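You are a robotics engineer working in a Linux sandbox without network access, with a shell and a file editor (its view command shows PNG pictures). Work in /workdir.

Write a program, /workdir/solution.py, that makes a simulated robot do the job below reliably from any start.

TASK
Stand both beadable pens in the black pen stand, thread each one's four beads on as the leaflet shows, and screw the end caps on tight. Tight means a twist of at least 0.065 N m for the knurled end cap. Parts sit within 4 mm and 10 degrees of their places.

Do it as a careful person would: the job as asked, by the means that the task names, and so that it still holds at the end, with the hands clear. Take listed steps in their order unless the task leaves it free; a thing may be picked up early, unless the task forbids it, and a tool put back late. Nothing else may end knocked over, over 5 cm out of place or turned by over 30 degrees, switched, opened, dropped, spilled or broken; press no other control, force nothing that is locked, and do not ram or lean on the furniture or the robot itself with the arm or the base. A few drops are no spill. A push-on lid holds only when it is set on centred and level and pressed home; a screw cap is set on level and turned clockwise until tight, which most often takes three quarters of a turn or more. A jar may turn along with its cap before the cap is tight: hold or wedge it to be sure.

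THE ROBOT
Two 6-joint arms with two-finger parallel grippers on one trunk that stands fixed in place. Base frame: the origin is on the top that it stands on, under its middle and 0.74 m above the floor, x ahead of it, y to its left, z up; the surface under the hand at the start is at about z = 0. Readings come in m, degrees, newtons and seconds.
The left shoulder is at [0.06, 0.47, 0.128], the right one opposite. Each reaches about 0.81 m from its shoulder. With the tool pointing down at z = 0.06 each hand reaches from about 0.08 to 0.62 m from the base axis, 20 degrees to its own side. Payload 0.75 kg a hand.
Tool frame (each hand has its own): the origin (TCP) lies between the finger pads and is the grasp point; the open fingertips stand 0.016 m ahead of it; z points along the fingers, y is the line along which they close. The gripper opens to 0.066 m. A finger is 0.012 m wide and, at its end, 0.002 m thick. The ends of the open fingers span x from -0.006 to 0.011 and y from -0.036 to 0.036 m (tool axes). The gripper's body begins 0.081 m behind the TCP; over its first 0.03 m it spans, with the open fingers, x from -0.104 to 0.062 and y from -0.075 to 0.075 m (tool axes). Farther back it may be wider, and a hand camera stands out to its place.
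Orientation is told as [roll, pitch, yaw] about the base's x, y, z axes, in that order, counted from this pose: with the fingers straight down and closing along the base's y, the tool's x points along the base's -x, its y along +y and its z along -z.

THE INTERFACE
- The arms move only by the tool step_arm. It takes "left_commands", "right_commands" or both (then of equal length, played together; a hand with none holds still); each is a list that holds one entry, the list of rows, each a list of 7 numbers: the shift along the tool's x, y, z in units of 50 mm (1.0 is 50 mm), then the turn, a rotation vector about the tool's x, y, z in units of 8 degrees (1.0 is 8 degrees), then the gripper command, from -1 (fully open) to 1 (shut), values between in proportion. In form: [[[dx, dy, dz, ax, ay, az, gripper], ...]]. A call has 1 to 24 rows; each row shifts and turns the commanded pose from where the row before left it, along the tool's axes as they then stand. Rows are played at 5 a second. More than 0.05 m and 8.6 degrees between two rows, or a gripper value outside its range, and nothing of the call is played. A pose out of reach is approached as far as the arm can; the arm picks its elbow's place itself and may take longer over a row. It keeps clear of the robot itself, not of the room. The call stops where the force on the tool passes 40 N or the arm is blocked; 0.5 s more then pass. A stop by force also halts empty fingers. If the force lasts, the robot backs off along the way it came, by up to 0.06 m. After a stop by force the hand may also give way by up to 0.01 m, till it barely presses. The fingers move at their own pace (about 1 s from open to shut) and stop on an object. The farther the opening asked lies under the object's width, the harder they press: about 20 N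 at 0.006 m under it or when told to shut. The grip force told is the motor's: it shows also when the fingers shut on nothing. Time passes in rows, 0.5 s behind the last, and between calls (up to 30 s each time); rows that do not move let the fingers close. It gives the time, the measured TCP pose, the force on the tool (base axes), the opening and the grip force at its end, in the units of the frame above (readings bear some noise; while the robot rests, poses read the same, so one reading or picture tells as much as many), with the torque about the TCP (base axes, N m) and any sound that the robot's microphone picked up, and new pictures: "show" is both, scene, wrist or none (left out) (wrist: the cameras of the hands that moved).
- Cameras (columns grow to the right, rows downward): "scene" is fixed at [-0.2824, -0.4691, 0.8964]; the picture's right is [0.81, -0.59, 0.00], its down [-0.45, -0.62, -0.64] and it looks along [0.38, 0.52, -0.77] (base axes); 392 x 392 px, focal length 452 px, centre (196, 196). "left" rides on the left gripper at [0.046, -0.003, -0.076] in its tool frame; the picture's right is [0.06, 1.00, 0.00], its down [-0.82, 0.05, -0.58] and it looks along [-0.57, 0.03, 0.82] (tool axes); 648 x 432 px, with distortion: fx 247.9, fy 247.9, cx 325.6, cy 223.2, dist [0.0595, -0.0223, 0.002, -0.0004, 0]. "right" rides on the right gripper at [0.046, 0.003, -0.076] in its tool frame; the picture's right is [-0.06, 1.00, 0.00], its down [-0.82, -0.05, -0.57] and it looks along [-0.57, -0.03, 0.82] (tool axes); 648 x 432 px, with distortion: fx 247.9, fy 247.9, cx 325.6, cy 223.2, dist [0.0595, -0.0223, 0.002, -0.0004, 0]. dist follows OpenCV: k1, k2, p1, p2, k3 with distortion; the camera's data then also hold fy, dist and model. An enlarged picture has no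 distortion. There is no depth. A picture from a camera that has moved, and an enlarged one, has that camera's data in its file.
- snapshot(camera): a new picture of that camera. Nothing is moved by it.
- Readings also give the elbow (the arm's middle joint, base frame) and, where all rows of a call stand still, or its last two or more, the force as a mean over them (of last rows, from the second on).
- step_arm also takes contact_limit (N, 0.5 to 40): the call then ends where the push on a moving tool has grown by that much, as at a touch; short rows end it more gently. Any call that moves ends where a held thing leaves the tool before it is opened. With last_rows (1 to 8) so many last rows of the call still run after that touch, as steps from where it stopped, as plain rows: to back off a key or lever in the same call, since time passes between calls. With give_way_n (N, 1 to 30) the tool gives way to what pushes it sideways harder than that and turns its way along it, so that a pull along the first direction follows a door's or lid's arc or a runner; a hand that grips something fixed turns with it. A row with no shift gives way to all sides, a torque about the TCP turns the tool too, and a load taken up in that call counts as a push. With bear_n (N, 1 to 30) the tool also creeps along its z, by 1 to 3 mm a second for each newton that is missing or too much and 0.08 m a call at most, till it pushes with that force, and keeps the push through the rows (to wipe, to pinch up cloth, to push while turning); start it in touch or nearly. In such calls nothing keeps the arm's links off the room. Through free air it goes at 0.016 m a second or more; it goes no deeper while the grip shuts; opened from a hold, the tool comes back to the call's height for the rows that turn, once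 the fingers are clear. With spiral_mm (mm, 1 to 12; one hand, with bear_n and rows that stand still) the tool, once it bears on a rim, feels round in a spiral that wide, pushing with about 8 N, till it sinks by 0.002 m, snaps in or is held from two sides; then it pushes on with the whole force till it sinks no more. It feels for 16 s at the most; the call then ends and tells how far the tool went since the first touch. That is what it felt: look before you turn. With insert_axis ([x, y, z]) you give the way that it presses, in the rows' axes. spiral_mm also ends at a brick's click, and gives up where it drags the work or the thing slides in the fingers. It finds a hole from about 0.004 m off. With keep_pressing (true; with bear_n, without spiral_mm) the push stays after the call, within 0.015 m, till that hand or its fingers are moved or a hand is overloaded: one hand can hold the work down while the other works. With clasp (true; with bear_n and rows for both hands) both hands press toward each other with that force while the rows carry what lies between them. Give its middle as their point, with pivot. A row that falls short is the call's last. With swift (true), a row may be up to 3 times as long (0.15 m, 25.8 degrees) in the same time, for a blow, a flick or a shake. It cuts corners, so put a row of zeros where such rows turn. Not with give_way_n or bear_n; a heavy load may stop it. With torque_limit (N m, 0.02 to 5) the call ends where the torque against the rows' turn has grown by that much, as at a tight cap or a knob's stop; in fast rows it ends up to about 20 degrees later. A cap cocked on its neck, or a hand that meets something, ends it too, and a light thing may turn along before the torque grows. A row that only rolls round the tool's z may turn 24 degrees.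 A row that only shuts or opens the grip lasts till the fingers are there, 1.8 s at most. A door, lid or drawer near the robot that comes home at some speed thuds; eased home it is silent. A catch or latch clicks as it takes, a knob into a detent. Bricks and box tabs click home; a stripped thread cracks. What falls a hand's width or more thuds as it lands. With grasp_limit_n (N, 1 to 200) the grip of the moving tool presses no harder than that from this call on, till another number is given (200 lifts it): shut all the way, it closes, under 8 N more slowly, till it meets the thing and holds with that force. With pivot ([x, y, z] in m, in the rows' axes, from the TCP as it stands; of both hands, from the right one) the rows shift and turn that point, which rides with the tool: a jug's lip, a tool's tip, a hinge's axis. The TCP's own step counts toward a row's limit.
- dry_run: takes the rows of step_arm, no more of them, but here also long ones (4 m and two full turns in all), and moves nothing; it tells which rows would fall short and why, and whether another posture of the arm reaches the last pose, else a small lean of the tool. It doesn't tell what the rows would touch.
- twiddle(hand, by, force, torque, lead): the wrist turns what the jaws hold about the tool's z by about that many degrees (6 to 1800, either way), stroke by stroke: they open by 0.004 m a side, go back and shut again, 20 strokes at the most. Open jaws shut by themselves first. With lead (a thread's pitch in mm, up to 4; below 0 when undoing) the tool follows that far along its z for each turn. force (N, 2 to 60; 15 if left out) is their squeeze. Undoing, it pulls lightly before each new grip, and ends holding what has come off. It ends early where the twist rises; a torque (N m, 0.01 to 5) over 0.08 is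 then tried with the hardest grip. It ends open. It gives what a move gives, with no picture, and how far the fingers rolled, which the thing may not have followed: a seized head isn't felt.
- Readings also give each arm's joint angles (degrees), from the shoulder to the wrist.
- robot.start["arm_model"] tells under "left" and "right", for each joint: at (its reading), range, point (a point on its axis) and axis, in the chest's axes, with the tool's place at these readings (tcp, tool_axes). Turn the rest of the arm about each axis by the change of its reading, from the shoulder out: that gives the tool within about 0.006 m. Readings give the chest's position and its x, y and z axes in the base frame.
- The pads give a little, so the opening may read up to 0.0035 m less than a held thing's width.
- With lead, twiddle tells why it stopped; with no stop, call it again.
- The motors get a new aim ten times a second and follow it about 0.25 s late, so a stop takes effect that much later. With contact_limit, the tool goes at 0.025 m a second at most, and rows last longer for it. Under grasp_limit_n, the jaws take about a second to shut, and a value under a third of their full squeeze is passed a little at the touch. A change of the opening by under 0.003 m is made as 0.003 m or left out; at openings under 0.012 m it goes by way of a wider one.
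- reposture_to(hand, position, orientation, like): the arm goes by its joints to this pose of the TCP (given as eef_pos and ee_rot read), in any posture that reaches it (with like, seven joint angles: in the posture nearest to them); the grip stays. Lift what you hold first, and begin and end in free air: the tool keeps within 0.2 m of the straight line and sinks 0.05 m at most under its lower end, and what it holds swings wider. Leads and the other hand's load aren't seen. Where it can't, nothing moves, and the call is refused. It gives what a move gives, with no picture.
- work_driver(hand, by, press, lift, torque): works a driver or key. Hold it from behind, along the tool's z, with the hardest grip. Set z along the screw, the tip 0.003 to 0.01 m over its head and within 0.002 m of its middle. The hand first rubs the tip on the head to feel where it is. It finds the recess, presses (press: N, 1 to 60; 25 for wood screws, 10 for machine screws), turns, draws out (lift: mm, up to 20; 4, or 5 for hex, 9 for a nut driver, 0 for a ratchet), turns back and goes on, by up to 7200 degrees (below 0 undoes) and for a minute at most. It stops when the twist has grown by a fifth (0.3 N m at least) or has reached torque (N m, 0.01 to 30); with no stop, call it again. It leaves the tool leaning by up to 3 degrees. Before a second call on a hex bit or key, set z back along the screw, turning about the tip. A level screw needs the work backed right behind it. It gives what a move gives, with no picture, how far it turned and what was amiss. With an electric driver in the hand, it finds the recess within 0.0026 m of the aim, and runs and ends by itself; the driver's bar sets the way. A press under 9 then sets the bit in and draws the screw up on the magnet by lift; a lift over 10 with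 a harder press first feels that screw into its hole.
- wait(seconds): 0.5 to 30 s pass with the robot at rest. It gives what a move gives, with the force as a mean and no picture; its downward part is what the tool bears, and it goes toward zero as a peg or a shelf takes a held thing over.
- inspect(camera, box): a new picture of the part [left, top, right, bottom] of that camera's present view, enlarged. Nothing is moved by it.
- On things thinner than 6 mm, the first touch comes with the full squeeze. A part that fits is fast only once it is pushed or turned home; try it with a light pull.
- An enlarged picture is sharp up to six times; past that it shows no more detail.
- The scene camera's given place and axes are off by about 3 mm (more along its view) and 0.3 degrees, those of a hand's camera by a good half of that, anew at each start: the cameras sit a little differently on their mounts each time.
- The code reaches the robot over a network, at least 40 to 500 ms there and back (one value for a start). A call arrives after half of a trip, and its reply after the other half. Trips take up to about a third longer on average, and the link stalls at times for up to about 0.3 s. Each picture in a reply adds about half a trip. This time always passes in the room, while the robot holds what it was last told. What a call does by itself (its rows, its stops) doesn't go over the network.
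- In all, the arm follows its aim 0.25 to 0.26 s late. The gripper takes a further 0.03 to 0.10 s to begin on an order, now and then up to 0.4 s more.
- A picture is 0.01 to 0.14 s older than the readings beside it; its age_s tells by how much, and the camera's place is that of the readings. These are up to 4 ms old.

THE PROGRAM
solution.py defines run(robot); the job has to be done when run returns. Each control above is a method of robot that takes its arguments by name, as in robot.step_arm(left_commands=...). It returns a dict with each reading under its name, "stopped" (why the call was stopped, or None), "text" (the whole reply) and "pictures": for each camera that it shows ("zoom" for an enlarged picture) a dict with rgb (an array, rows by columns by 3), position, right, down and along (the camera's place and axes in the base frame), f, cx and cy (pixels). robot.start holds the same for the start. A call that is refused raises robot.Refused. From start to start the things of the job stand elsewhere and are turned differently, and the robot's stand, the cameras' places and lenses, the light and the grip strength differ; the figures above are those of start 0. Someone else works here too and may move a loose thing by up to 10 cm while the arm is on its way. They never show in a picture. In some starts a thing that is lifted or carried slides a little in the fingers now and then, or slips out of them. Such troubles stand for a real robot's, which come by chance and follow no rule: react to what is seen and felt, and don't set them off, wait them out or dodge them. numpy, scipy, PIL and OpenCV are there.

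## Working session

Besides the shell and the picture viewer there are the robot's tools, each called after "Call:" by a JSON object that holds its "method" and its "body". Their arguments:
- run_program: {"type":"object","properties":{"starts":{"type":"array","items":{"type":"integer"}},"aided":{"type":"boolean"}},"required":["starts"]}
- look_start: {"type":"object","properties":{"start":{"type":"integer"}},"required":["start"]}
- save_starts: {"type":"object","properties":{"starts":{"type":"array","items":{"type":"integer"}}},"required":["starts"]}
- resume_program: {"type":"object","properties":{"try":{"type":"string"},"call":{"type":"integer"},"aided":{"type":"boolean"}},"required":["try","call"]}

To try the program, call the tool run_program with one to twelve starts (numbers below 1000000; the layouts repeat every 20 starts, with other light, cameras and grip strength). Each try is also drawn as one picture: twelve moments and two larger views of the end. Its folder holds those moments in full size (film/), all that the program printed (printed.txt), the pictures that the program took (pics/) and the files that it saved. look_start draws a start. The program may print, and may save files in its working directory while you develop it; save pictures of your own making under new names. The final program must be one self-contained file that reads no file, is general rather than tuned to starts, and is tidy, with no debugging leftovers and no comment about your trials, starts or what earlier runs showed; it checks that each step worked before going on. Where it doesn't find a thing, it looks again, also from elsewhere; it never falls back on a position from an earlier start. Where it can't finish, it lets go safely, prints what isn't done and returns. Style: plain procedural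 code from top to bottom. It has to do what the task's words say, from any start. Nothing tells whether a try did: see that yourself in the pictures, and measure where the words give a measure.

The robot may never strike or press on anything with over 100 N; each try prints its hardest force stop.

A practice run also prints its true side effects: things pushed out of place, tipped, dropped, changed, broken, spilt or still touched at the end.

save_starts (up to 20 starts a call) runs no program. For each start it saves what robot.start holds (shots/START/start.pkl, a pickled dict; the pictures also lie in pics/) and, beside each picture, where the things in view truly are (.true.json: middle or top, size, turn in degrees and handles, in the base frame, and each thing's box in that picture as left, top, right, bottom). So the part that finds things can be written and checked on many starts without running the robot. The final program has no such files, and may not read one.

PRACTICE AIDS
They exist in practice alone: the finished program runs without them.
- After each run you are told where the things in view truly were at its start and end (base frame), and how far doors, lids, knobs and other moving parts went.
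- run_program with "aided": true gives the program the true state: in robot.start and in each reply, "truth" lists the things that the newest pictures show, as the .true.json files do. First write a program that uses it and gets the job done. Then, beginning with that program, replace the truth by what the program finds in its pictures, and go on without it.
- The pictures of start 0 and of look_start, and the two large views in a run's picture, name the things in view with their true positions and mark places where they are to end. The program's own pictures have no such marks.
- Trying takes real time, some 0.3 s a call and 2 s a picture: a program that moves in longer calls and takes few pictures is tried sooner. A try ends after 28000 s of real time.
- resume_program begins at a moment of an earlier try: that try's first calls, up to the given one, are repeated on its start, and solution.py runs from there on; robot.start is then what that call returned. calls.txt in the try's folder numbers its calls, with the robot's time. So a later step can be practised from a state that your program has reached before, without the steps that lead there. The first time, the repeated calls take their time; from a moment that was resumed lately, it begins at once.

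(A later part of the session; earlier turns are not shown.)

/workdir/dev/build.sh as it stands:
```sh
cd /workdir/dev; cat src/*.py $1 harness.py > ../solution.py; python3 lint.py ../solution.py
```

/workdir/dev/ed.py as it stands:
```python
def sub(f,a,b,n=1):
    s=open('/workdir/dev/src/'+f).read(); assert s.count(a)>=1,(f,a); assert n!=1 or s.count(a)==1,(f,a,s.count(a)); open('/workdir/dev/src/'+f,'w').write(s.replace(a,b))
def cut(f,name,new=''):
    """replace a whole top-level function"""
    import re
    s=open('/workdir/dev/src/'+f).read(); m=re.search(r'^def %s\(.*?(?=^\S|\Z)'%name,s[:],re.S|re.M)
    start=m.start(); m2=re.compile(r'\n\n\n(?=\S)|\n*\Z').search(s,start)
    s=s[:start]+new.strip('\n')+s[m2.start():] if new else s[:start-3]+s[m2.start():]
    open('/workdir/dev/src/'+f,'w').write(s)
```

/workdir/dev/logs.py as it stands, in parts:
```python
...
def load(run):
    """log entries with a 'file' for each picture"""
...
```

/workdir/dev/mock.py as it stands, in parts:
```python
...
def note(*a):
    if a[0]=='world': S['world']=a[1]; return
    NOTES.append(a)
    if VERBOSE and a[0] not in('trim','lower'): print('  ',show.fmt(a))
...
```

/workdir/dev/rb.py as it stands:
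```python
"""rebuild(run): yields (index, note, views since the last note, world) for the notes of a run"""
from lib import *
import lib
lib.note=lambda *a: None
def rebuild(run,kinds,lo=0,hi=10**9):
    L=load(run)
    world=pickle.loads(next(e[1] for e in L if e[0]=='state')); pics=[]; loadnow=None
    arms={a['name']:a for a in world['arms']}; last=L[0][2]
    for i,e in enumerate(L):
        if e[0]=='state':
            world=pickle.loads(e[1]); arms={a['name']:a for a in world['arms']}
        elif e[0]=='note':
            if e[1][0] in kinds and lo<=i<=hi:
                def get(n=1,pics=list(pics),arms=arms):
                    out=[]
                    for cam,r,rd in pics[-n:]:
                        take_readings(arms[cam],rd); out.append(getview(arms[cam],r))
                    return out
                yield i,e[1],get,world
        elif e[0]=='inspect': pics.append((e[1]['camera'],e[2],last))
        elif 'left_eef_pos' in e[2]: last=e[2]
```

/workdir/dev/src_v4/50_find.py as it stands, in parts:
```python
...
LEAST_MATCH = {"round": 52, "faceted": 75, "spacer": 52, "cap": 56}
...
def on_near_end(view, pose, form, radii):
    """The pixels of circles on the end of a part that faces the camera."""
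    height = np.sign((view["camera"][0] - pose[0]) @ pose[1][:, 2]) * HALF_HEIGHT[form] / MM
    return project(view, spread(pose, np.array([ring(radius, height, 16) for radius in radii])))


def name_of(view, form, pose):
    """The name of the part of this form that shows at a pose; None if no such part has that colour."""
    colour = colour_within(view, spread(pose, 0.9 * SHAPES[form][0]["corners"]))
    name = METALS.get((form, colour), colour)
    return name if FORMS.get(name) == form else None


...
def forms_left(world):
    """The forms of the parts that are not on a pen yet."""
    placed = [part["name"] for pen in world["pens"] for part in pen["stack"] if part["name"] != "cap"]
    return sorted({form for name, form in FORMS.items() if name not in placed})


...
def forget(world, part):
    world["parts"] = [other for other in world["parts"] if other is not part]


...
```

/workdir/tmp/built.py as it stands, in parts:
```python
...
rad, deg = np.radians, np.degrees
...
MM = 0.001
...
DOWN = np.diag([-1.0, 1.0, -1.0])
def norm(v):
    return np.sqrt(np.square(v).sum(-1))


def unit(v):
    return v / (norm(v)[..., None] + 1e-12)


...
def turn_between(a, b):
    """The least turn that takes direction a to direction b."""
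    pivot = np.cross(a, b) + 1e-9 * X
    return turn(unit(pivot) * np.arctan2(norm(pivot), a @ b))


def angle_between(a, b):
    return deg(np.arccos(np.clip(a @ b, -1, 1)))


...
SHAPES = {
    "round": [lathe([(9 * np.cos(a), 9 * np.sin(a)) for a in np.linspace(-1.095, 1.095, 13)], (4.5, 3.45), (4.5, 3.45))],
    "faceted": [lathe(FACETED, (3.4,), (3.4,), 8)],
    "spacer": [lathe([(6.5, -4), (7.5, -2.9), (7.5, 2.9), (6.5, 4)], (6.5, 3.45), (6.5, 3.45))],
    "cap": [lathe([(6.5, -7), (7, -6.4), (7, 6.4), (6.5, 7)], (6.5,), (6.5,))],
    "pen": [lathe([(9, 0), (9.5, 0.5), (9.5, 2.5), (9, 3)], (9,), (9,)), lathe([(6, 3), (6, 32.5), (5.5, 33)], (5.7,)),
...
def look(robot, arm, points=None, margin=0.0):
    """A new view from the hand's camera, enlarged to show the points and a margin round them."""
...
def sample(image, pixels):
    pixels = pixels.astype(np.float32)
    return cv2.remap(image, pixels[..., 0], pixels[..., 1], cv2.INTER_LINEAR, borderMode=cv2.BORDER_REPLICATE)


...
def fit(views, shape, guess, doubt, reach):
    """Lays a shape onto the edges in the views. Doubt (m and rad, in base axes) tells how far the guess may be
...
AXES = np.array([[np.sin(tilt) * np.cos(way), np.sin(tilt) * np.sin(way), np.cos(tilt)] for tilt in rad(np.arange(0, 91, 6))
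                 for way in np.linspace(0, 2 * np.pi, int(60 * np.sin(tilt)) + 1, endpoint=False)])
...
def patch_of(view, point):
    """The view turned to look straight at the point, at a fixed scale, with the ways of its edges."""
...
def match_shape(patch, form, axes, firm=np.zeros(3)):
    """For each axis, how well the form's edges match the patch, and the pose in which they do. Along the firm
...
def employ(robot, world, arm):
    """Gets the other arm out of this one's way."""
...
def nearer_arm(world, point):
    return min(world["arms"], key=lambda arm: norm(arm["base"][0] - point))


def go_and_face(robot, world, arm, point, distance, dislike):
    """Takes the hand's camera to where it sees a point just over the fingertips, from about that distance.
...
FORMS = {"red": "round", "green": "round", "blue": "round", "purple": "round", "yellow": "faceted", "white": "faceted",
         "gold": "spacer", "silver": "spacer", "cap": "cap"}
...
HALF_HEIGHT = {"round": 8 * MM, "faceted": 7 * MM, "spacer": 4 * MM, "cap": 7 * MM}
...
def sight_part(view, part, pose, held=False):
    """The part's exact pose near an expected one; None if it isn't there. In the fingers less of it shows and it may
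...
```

```bash
cd /workdir/dev; python3 show.py 027_start6 1000 5000 examine,examined,step,grasp,mount,closed | head -70; cat pics.py
```

```text
1002 c563 t769 closed red False w15.9 (1.8 0.2 9.7) lean1 skew-1
1008 c565 t770 mount red left yaw-60 p1 holds True
1048 c584 t790 step cap teal
1052 c587 t794 examine cap (231.5 97.7 7.1) {'cap': 44}
1055 c589 t797 examine cap (232.4 99.0 7.8) {'cap': 34}
1056 c589 t797 examined cap (231.3 97.1 8.0) t92/az-86 hole 0.05
1057 c589 t797 grasp cap cost 7.21 left (230.9 102.0 18.3) yaw94 p10 open 32
1080 c602 t816 closed cap False w12.9 (3.2 -0.5 10.2) lean103 skew0
1086 c604 t817 mount cap left None holds True
1115 c625 t857 examine cap (101.9 58.4 9.2) {'cap': 39}
1123 c632 t871 examine cap (100.6 61.2 7.5) {'cap': 35}
1124 c632 t871 examined cap (105.4 59.0 8.3) t88/az-17 hole 1.00
1125 c632 t871 grasp cap cost 5.93 left (104.4 59.3 19.6) yaw163 p-10 open 32
1142 c642 t884 closed cap False w13.0 (3.0 -0.8 11.0) lean77 skew-0
1148 c644 t885 mount cap left None holds True
1166 c658 t912 examine cap (122.0 -2.4 8.9) {'cap': 5}
1169 c660 t915 examine cap (125.3 0.6 9.5) {'cap': 57}
1174 c664 t922 examine cap (126.6 3.7 7.9) {'cap': 59}
1179 c668 t929 examine cap (126.6 4.9 6.9) {'cap': 37}
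1182 c670 t932 examine cap (126.0 3.6 9.5) {'cap': 46}
1183 c670 t932 grasp cap cost 0.44 right (108.9 -209.8 20.2) yaw-0 p-0 open 32
1194 c676 t942 closed cap False w13.3 (3.2 -0.0 10.7) lean0 skew-1
1200 c678 t944 mount cap right yaw75 p-1 holds True
1399 c788 t1070 step cap pink
1430 c806 t1084 examine cap (126.7 5.0 7.1) {'cap': 9}
1435 c810 t1091 examine cap (124.8 2.5 6.0) {'cap': 44}
1439 c813 t1099 examine cap (125.3 1.4 3.7) {'cap': 28}
1444 c817 t1106 examine cap (126.9 1.0 4.2) {'cap': 48}
1449 c821 t1110 examine cap (125.6 0.7 5.0) {'cap': 56}
1455 c826 t1122 examine cap (194.9 -102.5 7.0) {'cap': -37}
1461 c831 t1131 examine cap (194.9 -102.5 7.0) {'cap': -40}
1491 c848 t1142 examine cap (126.0 -0.2 7.1) {'cap': 44}
1494 c850 t1148 examine cap (124.3 3.6 4.0) {'cap': 52}
1499 c854 t1153 examine cap (126.8 4.3 7.4) {'cap': 55}
1504 c858 t1160 examine cap (126.9 5.8 5.9) {'cap': 55}
1507 c860 t1165 examine cap (126.7 3.6 7.7) {'cap': 43}
1570 c899 t1213 examine cap (127.2 1.9 7.2) {'cap': 35}
1575 c903 t1221 examine cap (124.2 0.7 7.6) {'cap': 40}
1579 c906 t1229 examine cap (126.8 2.0 6.6) {'cap': 49}
1584 c910 t1235 examine cap (126.0 -0.7 7.0) {'cap': 51}
1587 c912 t1238 examine cap (124.0 3.0 7.1) {'cap': 40}
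1608 c926 t1260 examine cap (125.6 4.3 7.1) {'cap': 38}
1613 c930 t1265 examine cap (124.8 0.8 6.8) {'cap': 41}
1617 c933 t1273 examine cap (125.6 -1.0 7.5) {'cap': 48}
1621 c936 t1278 examine cap (125.5 1.6 3.7) {'cap': 51}
1624 c938 t1281 examine cap (124.4 2.2 6.1) {'cap': 41}
1653 c954 t1294 examine cap (126.6 0.6 7.2) {'cap': 38}
1658 c958 t1299 examine cap (123.8 0.7 8.2) {'cap': 40}
1662 c961 t1307 examine cap (125.8 -1.2 8.1) {'cap': 45}
1667 c965 t1314 examine cap (127.6 1.8 9.5) {'cap': 52}
1670 c967 t1316 examine cap (124.7 1.9 6.3) {'cap': 41}
1703 c987 t1343 examine cap (125.1 2.2 7.1) {'cap': 48}
1708 c991 t1347 examine cap (125.3 0.4 6.6) {'cap': 51}
1713 c995 t1354 examine cap (124.1 3.0 7.1) {'cap': 41}
1717 c998 t1362 examine cap (126.4 2.0 6.3) {'cap': 48}
1720 c1000 t1367 examine cap (125.9 -0.6 7.3) {'cap': 33}
1762 c1027 t1402 examine cap (127.2 5.4 7.1) {'cap': 11}
1767 c1031 t1409 examine cap (125.1 2.2 5.6) {'cap': 49}
1771 c1034 t1417 examine cap (125.3 1.4 3.1) {'cap': 30}
1776 c1038 t1424 examine cap (126.8 1.1 3.6) {'cap': 50}
1780 c1041 t1427 examine cap (124.5 3.0 6.8) {'cap': 59}
1803 c1057 t1457 examine cap (125.3 2.8 7.2) {'cap': 41}
1808 c1061 t1462 examine cap (124.1 0.7 7.8) {'cap': 43}
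1812 c1064 t1470 examine cap (125.7 -1.3 8.2) {'cap': 44}
1816 c1067 t1476 examine cap (125.6 1.5 4.1) {'cap': 48}
1820 c1070 t1479 examine cap (124.3 2.7 7.1) {'cap': 58}
1862 c1095 t1505 examine cap (121.3 263.7 13.1) {'cap': -42}
1865 c1097 t1507 examine cap (121.3 263.7 13.1) {'cap': -43}
2041 c1205 t1612 examine cap (259.7 190.4 57.1) {'cap': -32}
2046 c1209 t1616 examine cap (259.7 190.4 57.1) {'cap': -40}
"""pics.py RUN first last [cols w]: sheet of the pictures in a log range"""
from logs import *
import sys
L=load(sys.argv[1]); ims=[];lab=[]
idx=range(int(sys.argv[2]),int(sys.argv[3])+1) if ',' not in sys.argv[2] else [int(v) for v in sys.argv[2].split(',') if v]
for i in idx:
    e=L[i]
    if e[2]:
        for c in e[2].get('pictures',{}).values():
            if c.get('file'): ims.append(cv2.imread(c['file'])[...,::-1]); lab.append(i)
cols=int(sys.argv[4]) if len(sys.argv)>4 else 3
sheet(ims[:cols*4],cols=cols,w=1290//cols,labels=lab); print(lab)
```

```bash
cd /workdir/dev; python3 pics.py 027_start6 1160 1182 4; python3 - <<'EOF'
from rb import *
for i,n,get,world in rebuild('027_start6',['examine'],1160,1185):
    v=get()[0]; print(i,unit(v['camera'][0]-n[2][0]).round(2), n[2][1][:,2].round(2))
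EOF
```

```text
[1165, 1168, 1173, 1178, 1181]
1166 [-0.35  0.01  0.94] [-1.   -0.    0.07]
1169 [-0.27  0.49  0.83] [-0.99  0.16  0.04]
1174 [-0.39 -0.66  0.64] [ 1.    0.01 -0.  ]
1179 [ 0.32 -0.01  0.95] [ 1.    0.02 -0.01]
1182 [ 0.09 -0.56  0.82] [1.   0.01 0.01]
```

View /workdir/tmp/m.png

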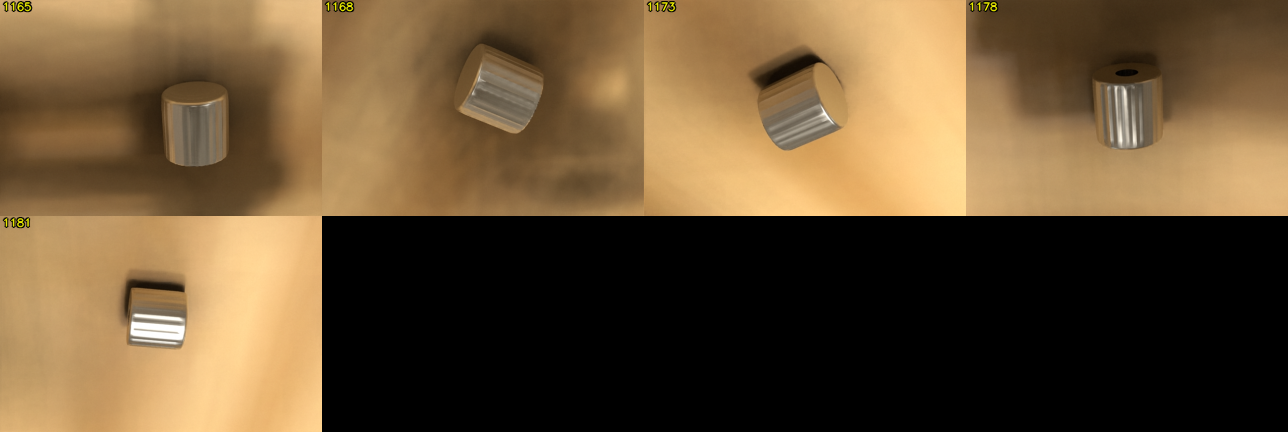

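```bash
cd /workdir/dev; cat > /tmp/e2.py <<'EOF'
from ed import *
cut('50_find.py','weigh','''
def axis_odds(form):
    """Parts mostly lie on an end, and never nearly so; caps lie on an end or on their side."""
    usual = (AXES[:, 2] > 0.999) | (AXES[:, 2] < 0.01) & (form == "cap")
    return np.where(usual, 8, -25 * ((AXES[:, 2] > np.cos(rad(20))) | (form == "cap")))


def weigh(view, point, forms):
    """For each form that has its colour at a point: how well it matches with each axis, and the poses of those."""
    patch, weighed = patch_of(view, point), {}
    for form in forms if patch["seen"].mean() > 0.6 else []:
        scores, poses = match_shape(patch, form, AXES)
        scores += axis_odds(form) - LEAST_MATCH[form]
        if name_of(view, form, poses[scores.argmax()]):
            weighed[form] = scores, poses
    return weighed
''')
cut('50_find.py','examine','''
def shows_hole(view, pose, form):
    middle, round_it = np.median(sample(view["rgb"], on_near_end(view, pose, form, (1.2, 4.6))), (1, 2))
    return middle < 0.55 * round_it


def examine(robot, world, part):
    """Looks at a part from near by, from as many sides as it takes to be sure of its name and its axis. Spacers and
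    caps look alike, and of a cap an end has to show."""
    arm = employ(robot, world, nearer_arm(world, part["pose"][0]))
    totals, ways, mouth, misses = {}, [], np.zeros(3), 0

    def dislike(way, q):
        return 4 * (1 - abs(way @ part["pose"][1][:, 2])) + sum(3 * max(1 - norm(way - other) / 0.6, 0) for other in ways)

    while len(ways) < 6 and misses < 2 and go_and_face(robot, world, arm, part["pose"][0], 0.16, dislike):
        view = look(robot, arm, part["pose"][0], 0.02)
        ways.append(unit(view["camera"][0] - part["pose"][0]))
        weighed = weigh(view, part["pose"][0], [part["form"]] if part["places"] else forms_left(world))
        note("examine", part["name"], part["pose"], {n: s.max() for n, (s, p) in weighed.items()})
        if all(scores.max() < 0 for scores, _ in weighed.values()):
            misses += 1
            continue
        totals = {form: scores + (totals[form] - axis_odds(form) if form in totals else 0) for form, (scores, _) in weighed.items()}
        form = max(totals, key=lambda form: totals[form].max())
        best = totals[form].argmax()
        point, R = fit([view], SHAPES[form], weighed[form][1][best], [2 * MM] * 3 + [0.03] * 3, 0.8 * MM)[0]
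        name = name_of(view, form, (point, R))
        if not name:
            continue
        R = R if best else turn_between(R[:, 2], Z) @ R
        if abs(ways[-1] @ R[:, 2]) > 0.22:
            mouth += ways[-1] * (1 if shows_hole(view, (point, R), form) else -1)
        part.update(name=name, form=form, pose=(point, R @ DOWN if form == "cap" and mouth @ R[:, 2] > 0 else R))
        rivals = [totals[other] for other in totals if other != form] + [totals[form][np.abs(AXES @ AXES[best]) < np.cos(rad(30))]]
        wanted = min((6 - len(ways)) / 3, 1)
        plain = form in ("round", "faceted") or len(ways) > 1 and (form == "spacer" or abs(mouth @ R[:, 2]) > 0.2 + 0.25 * wanted)
        if plain and totals[form][best] - max(rival.max() for rival in rivals) > 10 * wanted:
            part["sure"] = True
            note("examined", part["name"], part["pose"], mouth @ R[:, 2])
            return
    forget(world, part)
''')
EOF
python3 - <<'EOF'
import sys; sys.path.insert(0,'/workdir/dev')
exec(open('/tmp/e2.py').read())
EOF
sh build.sh; cat logs.py | head -50; ls ../runs | tail -50 | tr '\n' ' '
```

```text
unused [] lines 1841
import pickle, glob, numpy as np, cv2, os
np.set_printoptions(precision=2, suppress=True, linewidth=200)
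def load(run):
    """log entries with a 'file' for each picture"""
    d = run if os.path.isdir(run) else '/workdir/runs/' + run
    if os.path.exists(d + '/log2.pkl'): return pickle.load(open(d + '/log2.pkl', 'rb'))
    L = pickle.load(open(d + '/log.pkl', 'rb'))
    files = {int(cv2.imread(f)[::7, ::7].sum()): os.path.abspath(f) for f in sorted(glob.glob(d + '/pics/*.png'))}
    for e in L:
        if e[2]:
            for c in e[2].get('pictures', {}).values(): c['file'] = files.get(c['sum'])
    pickle.dump(L, open(d + '/log2.pkl', 'wb'))
    return L
def filled(r):
    r = dict(r)
    if 'pictures' in r: r['pictures'] = {k: dict(c, rgb=cv2.imread(c['file'])[..., ::-1].copy()) for k, c in r['pictures'].items()}
    return r
def sheet(ims, out='/workdir/tmp/m.png', cols=3, w=None, labels=None):
    if w: ims = [cv2.resize(i, (w, int(i.shape[0] * w / i.shape[1])), interpolation=cv2.INTER_AREA if i.shape[1] > w else cv2.INTER_CUBIC) for i in ims]
    H = max(i.shape[0] for i in ims); W = max(i.shape[1] for i in ims)
    M = np.zeros((H * ((len(ims) + cols - 1) // cols), W * cols, 3), np.uint8)
    for k, i in enumerate(ims):
        i = np.clip(i, 0, 255).astype(np.uint8)
        if i.ndim == 2: i = np.dstack([i] * 3)
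        M[k // cols * H:k // cols * H + i.shape[0], k % cols * W:k % cols * W + i.shape[1]] = i
        if labels:
            for j, line in enumerate(str(labels[k]).split('\n')):
                for th, c in ((2, (0, 0, 0)), (1, (255, 255, 0))): cv2.putText(M, line, (k % cols * W + 2, k // cols * H + 10 + 11 * j), 0, 0.36, c, th, cv2.LINE_AA)
    cv2.imwrite(out, M[..., ::-1])
015_start1 016_start1 017_start14 018_start9 019_start104 019_start107 019_start112 019_start115 019_start116 020_start1 020_start2 021_start1 021_start2 021_start3 021_start4 022_start1 022_start2 022_start3 022_start4 023_start0 023_start1 023_start10 023_start11 023_start12 023_start3 023_start4 023_start5 023_start6 023_start7 023_start8 023_start9 024_start4 025_start4 026_start13 026_start4 027_start1 027_start10 027_start11 027_start15 027_start16 027_start17 027_start18 027_start19 027_start2 027_start6 027_start7 027_start9 028_start10 029_start10 030_start10 
```

```bash
cd /workdir/dev; cat an_axerr.py | head -40; python3 - <<'EOF'
from logs import *
L=load('027_start6')
for t in L[1178][2]['truth']: print(t)
EOF
```

```text
from rb import *
import json,collections
tl=collections.defaultdict(list)
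for d in sorted(glob.glob('/workdir/shots/*')):
    seen={}
    for f in glob.glob(d+'/pics/*.true.json'):
        J=json.load(open(f)); J=J if isinstance(J,list) else J.get('things',J)
        for t in J:
            if isinstance(t,dict) and ('cap' in t['name'] or t['name'].endswith('bead')): seen[t['name'],tuple(t['centre'])]=t.get('tilt')
    for (n,c),t in seen.items(): tl[n.split()[1]].append(t)
for k,v in tl.items(): print(k,len(v),sorted(t for t in v if t))
E=collections.defaultdict(list)
for s in (0,1,3,4,5,6,7,8,9,10,11,12):
    L=load('023_start%d'%s)
    for i,e in enumerate(L):
        if e[0]=='note' and e[1][0] in('examined','sight'):
            n=e[1]; pose=n[2] if n[0]=='examined' else n[3]; p=pose[0]
            r=next(L[m][2] for m in range(i,0,-1) if L[m][2] and L[m][2].get('truth'))
            T=[t for t in r['truth'] if n[1] in t['name'] and norm(np.array(t['centre'])-p)<0.016]
            if T and (n[0]=='examined' or n[4]>20):
                t=angle_between(pose[1][:,2],Z); t=min(t,180-t); tt=min(T[0]['tilt'],180-T[0]['tilt'])
                held=L[i+1][0]=='note' and L[i+1][1][0]=='load'
                if n[0]=='examined' or held: E[FORMS[n[1]],n[0]].append((round(abs(t-tt)),s,i,round(t),tt))
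for k,v in sorted(E.items()): print(k,len(v),'median',np.median([x[0] for x in v]),sorted(v)[::-1][:9])
{'name': 'black pen stand', 'centre': [0.221, -0.011, 0.024], 'size': [0.14, 0.056, 0.048], 'yaw': -87.0, 'tilt': 0, 'foot_top_z': [0.0, 0.048]}
{'name': 'pink beadable pen', 'centre': [0.219, 0.029, 0.076], 'size': [0.019, 0.019, 0.136], 'yaw': -177.0, 'tilt': 0, 'foot_top_z': [0.008, 0.144]}
{'name': 'purple round bead', 'centre': [0.22, 0.029, 0.089], 'size': [0.018, 0.018, 0.016], 'yaw': 43.0, 'tilt': 0, 'foot_top_z': [0.081, 0.097]}
{'name': 'gold spacer bead', 'centre': [0.219, 0.029, 0.101], 'size': [0.015, 0.015, 0.008], 'yaw': -149.0, 'tilt': 0, 'foot_top_z': [0.097, 0.105]}
{'name': 'white faceted bead', 'centre': [0.219, 0.029, 0.112], 'size': [0.018, 0.018, 0.014], 'yaw': -98.0, 'tilt': 0, 'foot_top_z': [0.105, 0.119]}
{'name': 'red round bead', 'centre': [0.219, 0.029, 0.127], 'size': [0.018, 0.018, 0.016], 'yaw': 8.0, 'tilt': 0, 'foot_top_z': [0.119, 0.135]}
{'name': 'teal beadable pen', 'centre': [0.224, -0.052, 0.076], 'size': [0.019, 0.019, 0.136], 'yaw': -87.0, 'tilt': 0, 'foot_top_z': [0.008, 0.144]}
{'name': 'blue round bead', 'centre': [0.224, -0.052, 0.089], 'size': [0.018, 0.018, 0.016], 'yaw': -41.0, 'tilt': 0, 'foot_top_z': [0.081, 0.097]}
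{'name': 'yellow faceted bead', 'centre': [0.224, -0.052, 0.104], 'size': [0.018, 0.018, 0.014], 'yaw': -53.0, 'tilt': 0, 'foot_top_z': [0.097, 0.111]}
{'name': 'green round bead', 'centre': [0.224, -0.052, 0.127], 'size': [0.018, 0.018, 0.016], 'yaw': -85.0, 'tilt': 0, 'foot_top_z': [0.119, 0.135]}
{'name': 'knurled end cap', 'centre': [0.123, 0.0, 0.007], 'size': [0.014, 0.014, 0.014], 'yaw': -91.0, 'tilt': 90, 'foot_top_z': [-0.002, 0.015]}
{'name': 'knurled end cap', 'centre': [0.101, -0.214, 0.007], 'size': [0.014, 0.014, 0.014], 'yaw': -178.0, 'tilt': 0, 'foot_top_z': [0.0, 0.014]}
{'name': 'bead board', 'centre': [0.205, 0.187, 0.025], 'size': [0.16, 0.18, 0.05], 'yaw': -90.0, 'tilt': 0, 'foot_top_z': [0.0, 0.05]}
{'name': 'bead board', 'centre': [0.199, -0.195, 0.025], 'size': [0.16, 0.18, 0.05], 'yaw': -90.0, 'tilt': 0, 'foot_top_z': [0.0, 0.05]}
{'name': 'beaded pens leaflet', 'centre': [0.432, -0.111, 0.133], 'size': [0.42, 0.193, 0.265], 'yaw': -93.0, 'tilt': 0, 'foot_top_z': [0.0, 0.265]}
```

```bash
cd /workdir/dev; cat > an_exam.py <<'EOF'
"""replays examine on recorded views"""
from rb import *
import lib,sys
for run in sys.argv[1:]:
    L=load(run); seqs=[]; prev=-99
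    for i,n,get,world in rebuild(run,['examine']):
        between=[e for e in L[max(prev,0)+1:i] if e[0]=='note' and e[1][0] not in('way',)]
        v=get()[0]
        if not seqs or between or norm(seqs[-1]['pose'][0]-n[2][0])>.012 or len(seqs[-1]['views'])>=5: seqs.append(dict(i=i,name=n[1],pose=n[2],views=[],world=world,truth=L[i-1][2].get('truth',[])))
        seqs[-1]['views'].append(v); prev=i
    out=[]
    for s in seqs[:40]:
        views=list(s['views']); used=[0]
        lib.employ=lambda r,w,a: a
        lib.go_and_face=lambda *a: bool(views)
        def lk(*a): used[0]+=1; return views.pop(0)
        lib.look=lk
        part=dict(name=s['name'],form=FORMS[s['name']],pose=s['pose'],sure=False,places=[],failures=[])
        w=dict(s['world'],parts=[part]); lib.examine(None,w,part)
        T=[t for t in s['truth'] if norm(np.array(t['centre'])-s['pose'][0])<.016 and 'board' not in t['name']]
        t=angle_between(part['pose'][1][:,2],Z)
        if part['sure']:
            tt=T[0]['tilt'] if T else None
            err=None if tt is None else abs(t-tt) if part['form']=='cap' else abs(min(t,180-t)-min(tt,180-tt))
            if not T or part['name'] not in T[0]['name'] or err>12: out.append('WRONG %d %s t%.0f truth %s'%(s['i'],part['name'],t,[(x['name'],x['tilt']) for x in T]))
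            elif used[0]!=len(s['views']): out.append('%d %s %d/%d'%(s['i'],part['name'],used[0],len(s['views'])))
        elif T: out.append('unsure %d %s %d truth %s'%(s['i'],s['name'],used[0],[(x['name'],x['tilt']) for x in T]))
    print(run,len(seqs),'; '.join(out),flush=True)
EOF
export OPENBLAS_NUM_THREADS=1; (python3 an_exam.py 027_start18 027_start6 027_start1 027_start11 027_start15 027_start16 > /tmp/a1.txt 2>&1 &  python3 an_exam.py 027_start17 027_start19 027_start2 027_start7 027_start9 026_start13 026_start4 > /tmp/a2.txt 2>&1; wait); cat /tmp/a1.txt /tmp/a2.txt
```

```text
027_start18 2 247 blue 3/5; 451 blue 3/5
027_start6 32 unsure 578 silver 2 truth [('silver spacer bead', 180)]; 1166 cap 2/5; 1430 cap 2/5; 1491 cap 2/5; 1570 cap 2/5; 1608 cap 2/5; 1653 cap 2/5; 1703 cap 2/5; 1762 cap 2/5; 1803 cap 2/5
027_start1 18 
027_start11 1 
027_start15 11 
027_start16 13 
027_start17 27 unsure 408 purple 2 truth [('purple round bead', 132)]; unsure 750 silver 2 truth [('white faceted bead', 51)]; WRONG 939 silver t0 truth []
027_start19 10 
027_start2 14 
027_start7 11 
027_start9 13 
026_start13 13 
026_start4 11 
```

```bash
cd /workdir/dev; python3 show.py 027_start17 690 1000 examine,examined,step,grasp,mount,closed,lost,sight | head -60; python3 pics.py 027_start17 749,754,938,943, 0 4
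```

```text
696 c386 t562 sight silver moved (-1.2 -1.8 -1.1) t0/az96->t21/az56 score 10 share 0.17 silver
698 c386 t562 mount silver right yaw90 p-0 holds True
709 c395 t570 sight silver moved (0.7 -1.7 -0.7) t0/az99->t20/az42 score 13 share 0.19 silver
711 c395 t570 mount silver right yaw30 p-0 holds True
722 c404 t579 sight silver moved (-2.5 -0.2 -2.4) t0/az-101->t19/az77 score 11 share 0.30 silver
724 c404 t579 mount silver right yaw120 p-0 holds True
735 c413 t589 sight silver moved (-0.8 -2.2 -0.5) t0/az154->t17/az152 score 16 share 0.21 silver
750 c424 t610 examine silver (158.0 -67.0 4.0) {'spacer': -36}
753 c426 t614 examine silver (158.0 -67.0 4.0) {'spacer': -31}
756 c428 t616 examine cap (111.8 -123.3 13.0) {'cap': -54, 'faceted': -89, 'spacer': -53}
759 c430 t619 examine cap (111.8 -123.3 13.0) {'cap': -58, 'faceted': -91, 'spacer': -53}
765 c435 t632 examine cap (115.7 116.5 13.1) {'cap': -53, 'faceted': -64, 'spacer': -38}
768 c437 t634 examine cap (115.7 116.5 13.1) {'cap': -39, 'faceted': -52, 'spacer': -27}
773 c441 t644 examine white (174.7 -261.3 13.1) {'cap': -32, 'faceted': -69, 'spacer': -24}
776 c443 t646 examine white (174.7 -261.3 13.1) {'cap': -42, 'faceted': -67, 'spacer': -25}
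781 c447 t654 examine cap (90.4 -250.8 7.1) {'cap': 40, 'faceted': -41, 'spacer': -17}
784 c449 t656 examine cap (91.3 -250.7 9.0) {'cap': 42, 'faceted': -27, 'spacer': -18}
785 c449 t656 examined cap (90.1 -251.4 7.9) t92/az-179 hole 0.02
789 c452 t666 examine cap (255.3 121.2 13.0) {'cap': 29, 'faceted': -22, 'spacer': 16}
792 c454 t670 examine cap (256.6 122.5 12.5) {'cap': 10, 'faceted': -31, 'spacer': 4}
793 c454 t670 examined cap (257.2 122.7 13.5) t0/az-90 hole 1.00
821 c470 t693 examine silver (275.2 -76.2 7.5) {'cap': -11, 'faceted': -16, 'spacer': 32}
824 c472 t696 examine silver (275.7 -76.2 8.0) {'cap': -13, 'faceted': -19, 'spacer': 10}
825 c472 t696 examined silver (275.5 -75.7 8.4) t90/az-50 hole 0.77
826 c472 t696 grasp silver cost 5.43 right (278.3 -79.1 22.0) yaw130 p-30 open 32
830 c475 t702 sight silver moved (0.2 -0.1 0.3) t90/az-50->t90/az-50 score 84 share 0.90 silver
836 c477 t704 closed silver True w33.7 (9.2 8.4 24.9) lean57 skew-3
844 c484 t712 examine silver (275.7 -75.7 8.7) {'cap': -10, 'faceted': -19, 'spacer': 26}
847 c486 t715 examine silver (275.6 -76.3 8.5) {'cap': -8, 'faceted': -11, 'spacer': 10}
848 c486 t715 examined silver (275.3 -75.6 8.4) t90/az-50 hole 0.81
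849 c486 t715 grasp silver cost 6.40 right (278.5 -82.5 20.5) yaw-65 p20 open 32
856 c492 t730 sight silver moved (2.3 -1.5 0.9) t90/az-50->t89/az-51 score 28 share 0.63 silver
862 c497 t740 examine silver (275.3 -75.6 8.4) {'cap': -10, 'faceted': -18, 'spacer': 23}
865 c499 t743 examine silver (275.6 -76.2 8.3) {'cap': -9, 'faceted': -11, 'spacer': 9}
866 c499 t743 examined silver (275.3 -75.6 8.4) t90/az130 hole 0.81
867 c499 t743 grasp silver cost 6.43 right (278.1 -79.0 22.1) yaw130 p-30 open 32
871 c502 t749 sight silver moved (0.7 -0.2 0.3) t90/az130->t90/az130 score 73 share 0.93 silver
877 c504 t751 closed silver True w31.3 (5.9 1.8 23.7) lean-122 skew2
885 c511 t758 examine silver (275.9 -75.8 8.8) {'cap': -10, 'faceted': -15, 'spacer': 24}
888 c513 t762 examine silver (275.7 -76.1 8.3) {'cap': -9, 'faceted': -10, 'spacer': 9}
889 c513 t762 examined silver (275.6 -75.6 8.3) t90/az130 hole 0.81
890 c513 t762 grasp silver cost 7.39 right (278.8 -82.5 20.4) yaw-65 p20 open 32
897 c519 t777 sight silver moved (1.6 -1.5 -0.8) t90/az130->t90/az129 score 29 share 0.61 silver
903 c524 t787 examine silver (275.6 -75.6 8.3) {'cap': -9, 'faceted': -21, 'spacer': 26}
906 c526 t791 examine silver (275.7 -76.2 8.1) {'cap': -8, 'faceted': -15, 'spacer': 9}
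907 c526 t791 examined silver (275.3 -75.6 8.5) t90/az130 hole 0.82
908 c526 t791 grasp silver cost 7.43 right (278.1 -78.9 22.2) yaw130 p-30 open 32
912 c529 t797 sight silver moved (0.5 -0.3 0.2) t90/az130->t90/az130 score 77 share 0.90 silver
919 c532 t802 closed silver False w13.3 (1.8 0.0 12.5) lean-122 skew2
922 c534 t803 sight silver moved (-0.8 0.0 -0.3) t90/az-52->t90/az-51 score 74 share 0.90 silver
925 c534 t803 mount silver right None holds True
939 c544 t820 examine silver (78.8 -127.1 6.4) {'spacer': 50}
942 c546 t823 examine silver (78.3 -127.5 4.0) {'spacer': 55}
943 c546 t823 examined silver (78.5 -128.4 3.6) t0/az-90 hole 0.28
944 c546 t823 grasp silver cost 0.51 right (78.5 -125.4 17.6) yaw90 p-0 open 32
950 c551 t833 sight silver moved (-0.9 1.6 0.6) t0/az-90->t0/az98 score 105 share 0.91 silver
957 c554 t837 closed silver False w13.3 (2.9 0.6 11.8) lean0 skew-0
960 c556 t839 sight silver moved (-0.4 0.6 0.2) t0/az121->t0/az95 score 57 share 0.91 silver
963 c556 t839 mount silver right yaw60 p1 holds True
973 c564 t848 sight silver moved (-0.2 -0.3 -0.7) t0/az61->t1/az71 score 54 share 0.97 silver
[749, 938]
```

```bash
cd /workdir/dev; cat > an_neg.py <<'EOF'
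from rb import *
import lib,sys
nxt={'blue':'yellow','yellow':'silver','silver':'green','green':'cap','purple':'gold','gold':'white','white':'red','red':'cap'}
rows=[]
for run in sys.argv[1:]:
    L=load(run)
    for i,n,get,world in rebuild(run,['sight']):
        k=next((L[j] for j in range(i+1,len(L)) if L[j][0]=='note'),None)
        held=k and k[1][0]=='load'
        onpen=n[2][0][2]>.08 and k and k[1][0] in('step',)
        if onpen and n[1] in nxt:
            name=nxt[n[1]]; part=dict(name=name,form=FORMS[name]); got=[]
            lib.note=lambda *a: got.append(a)
            lib.sight_part(get()[0],part,(n[3][0]+Z*(HALF_HEIGHT[FORMS[n[1]]]+HALF_HEIGHT[part['form']]),n[2][1]))
            rows.append(('neg',name,got[0][4]/LEAST_MATCH[part['form']],got[0][5],got[0][6],run,i))
        if not held: rows.append(('pen' if onpen else 'loose',n[1],n[4]/LEAST_MATCH[FORMS[n[1]]],n[5],n[6],run,i))
for kind in('neg','pen','loose'):
    R=sorted([r for r in rows if r[0]==kind],key=lambda r:r[2]+r[3],reverse=kind=='neg')
    print(kind,len(R)); 
    for r in R[:26 if kind=='loose' else 10]: print('   %s %.2f %.2f %s %s %d'%r[1:])
EOF
export OPENBLAS_NUM_THREADS=1; python3 an_neg.py 027_start6 027_start1 027_start15 027_start16 027_start17 027_start19 027_start2 027_start7 027_start9 026_start13 026_start4
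```

```text
neg 88
   gold 0.83 0.34 None 027_start17 499
   red 0.84 0.22 None 027_start16 759
   red 0.77 0.28 None 027_start15 727
   silver 0.81 0.19 gold 027_start2 541
   silver 0.75 0.25 gold 027_start15 456
   silver 0.67 0.30 gold 027_start1 601
   gold 0.73 0.24 None 027_start15 383
   silver 0.71 0.24 gold 026_start4 447
   silver 0.67 0.24 gold 027_start19 429
   gold 0.61 0.28 None 027_start16 388
pen 88
   white 1.02 0.66 white 027_start16 759
   silver 1.02 0.75 silver 027_start15 647
   blue 1.05 0.81 blue 027_start2 303
   yellow 1.08 0.81 yellow 027_start15 456
   yellow 1.05 0.84 yellow 026_start4 447
   gold 1.22 0.77 gold 027_start6 505
   purple 1.25 0.77 purple 027_start16 388
   purple 1.22 0.82 purple 027_start2 368
   white 1.27 0.77 white 027_start17 1093
   gold 1.27 0.78 gold 027_start1 750
loose 189
   silver -0.22 0.04 silver 027_start2 611
   gold -0.27 0.12 None 027_start1 646
   green -0.13 0.02 None 027_start6 876
   silver -0.09 0.03 silver 027_start16 578
   blue -0.10 0.05 None 027_start1 242
   gold -0.04 0.14 None 027_start1 645
   gold -0.07 0.21 None 027_start1 644
   silver 0.20 0.17 silver 027_start17 696
   silver 0.25 0.19 silver 027_start17 709
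   gold -0.00 0.49 None 027_start1 633
   silver 0.21 0.30 silver 027_start17 722
   silver 0.31 0.21 silver 027_start17 735
   silver 0.55 0.61 silver 027_start17 897
   silver 0.54 0.63 silver 027_start17 856
   silver 0.50 0.83 silver 027_start6 523
   silver 0.51 0.82 silver 027_start6 541
   cap 0.79 0.61 cap 027_start19 1041
   cap 0.98 0.51 cap 027_start15 921
   cap 1.13 0.46 cap 027_start1 1285
   cap 0.99 0.64 cap 027_start17 1337
   cap 0.92 0.72 cap 027_start7 846
   cap 0.99 0.64 cap 027_start2 915
   cap 1.00 0.70 cap 027_start19 778
   cap 1.03 0.67 cap 027_start9 1064
   cap 1.03 0.75 cap 027_start16 938
   cap 1.07 0.71 cap 026_start13 1009
```

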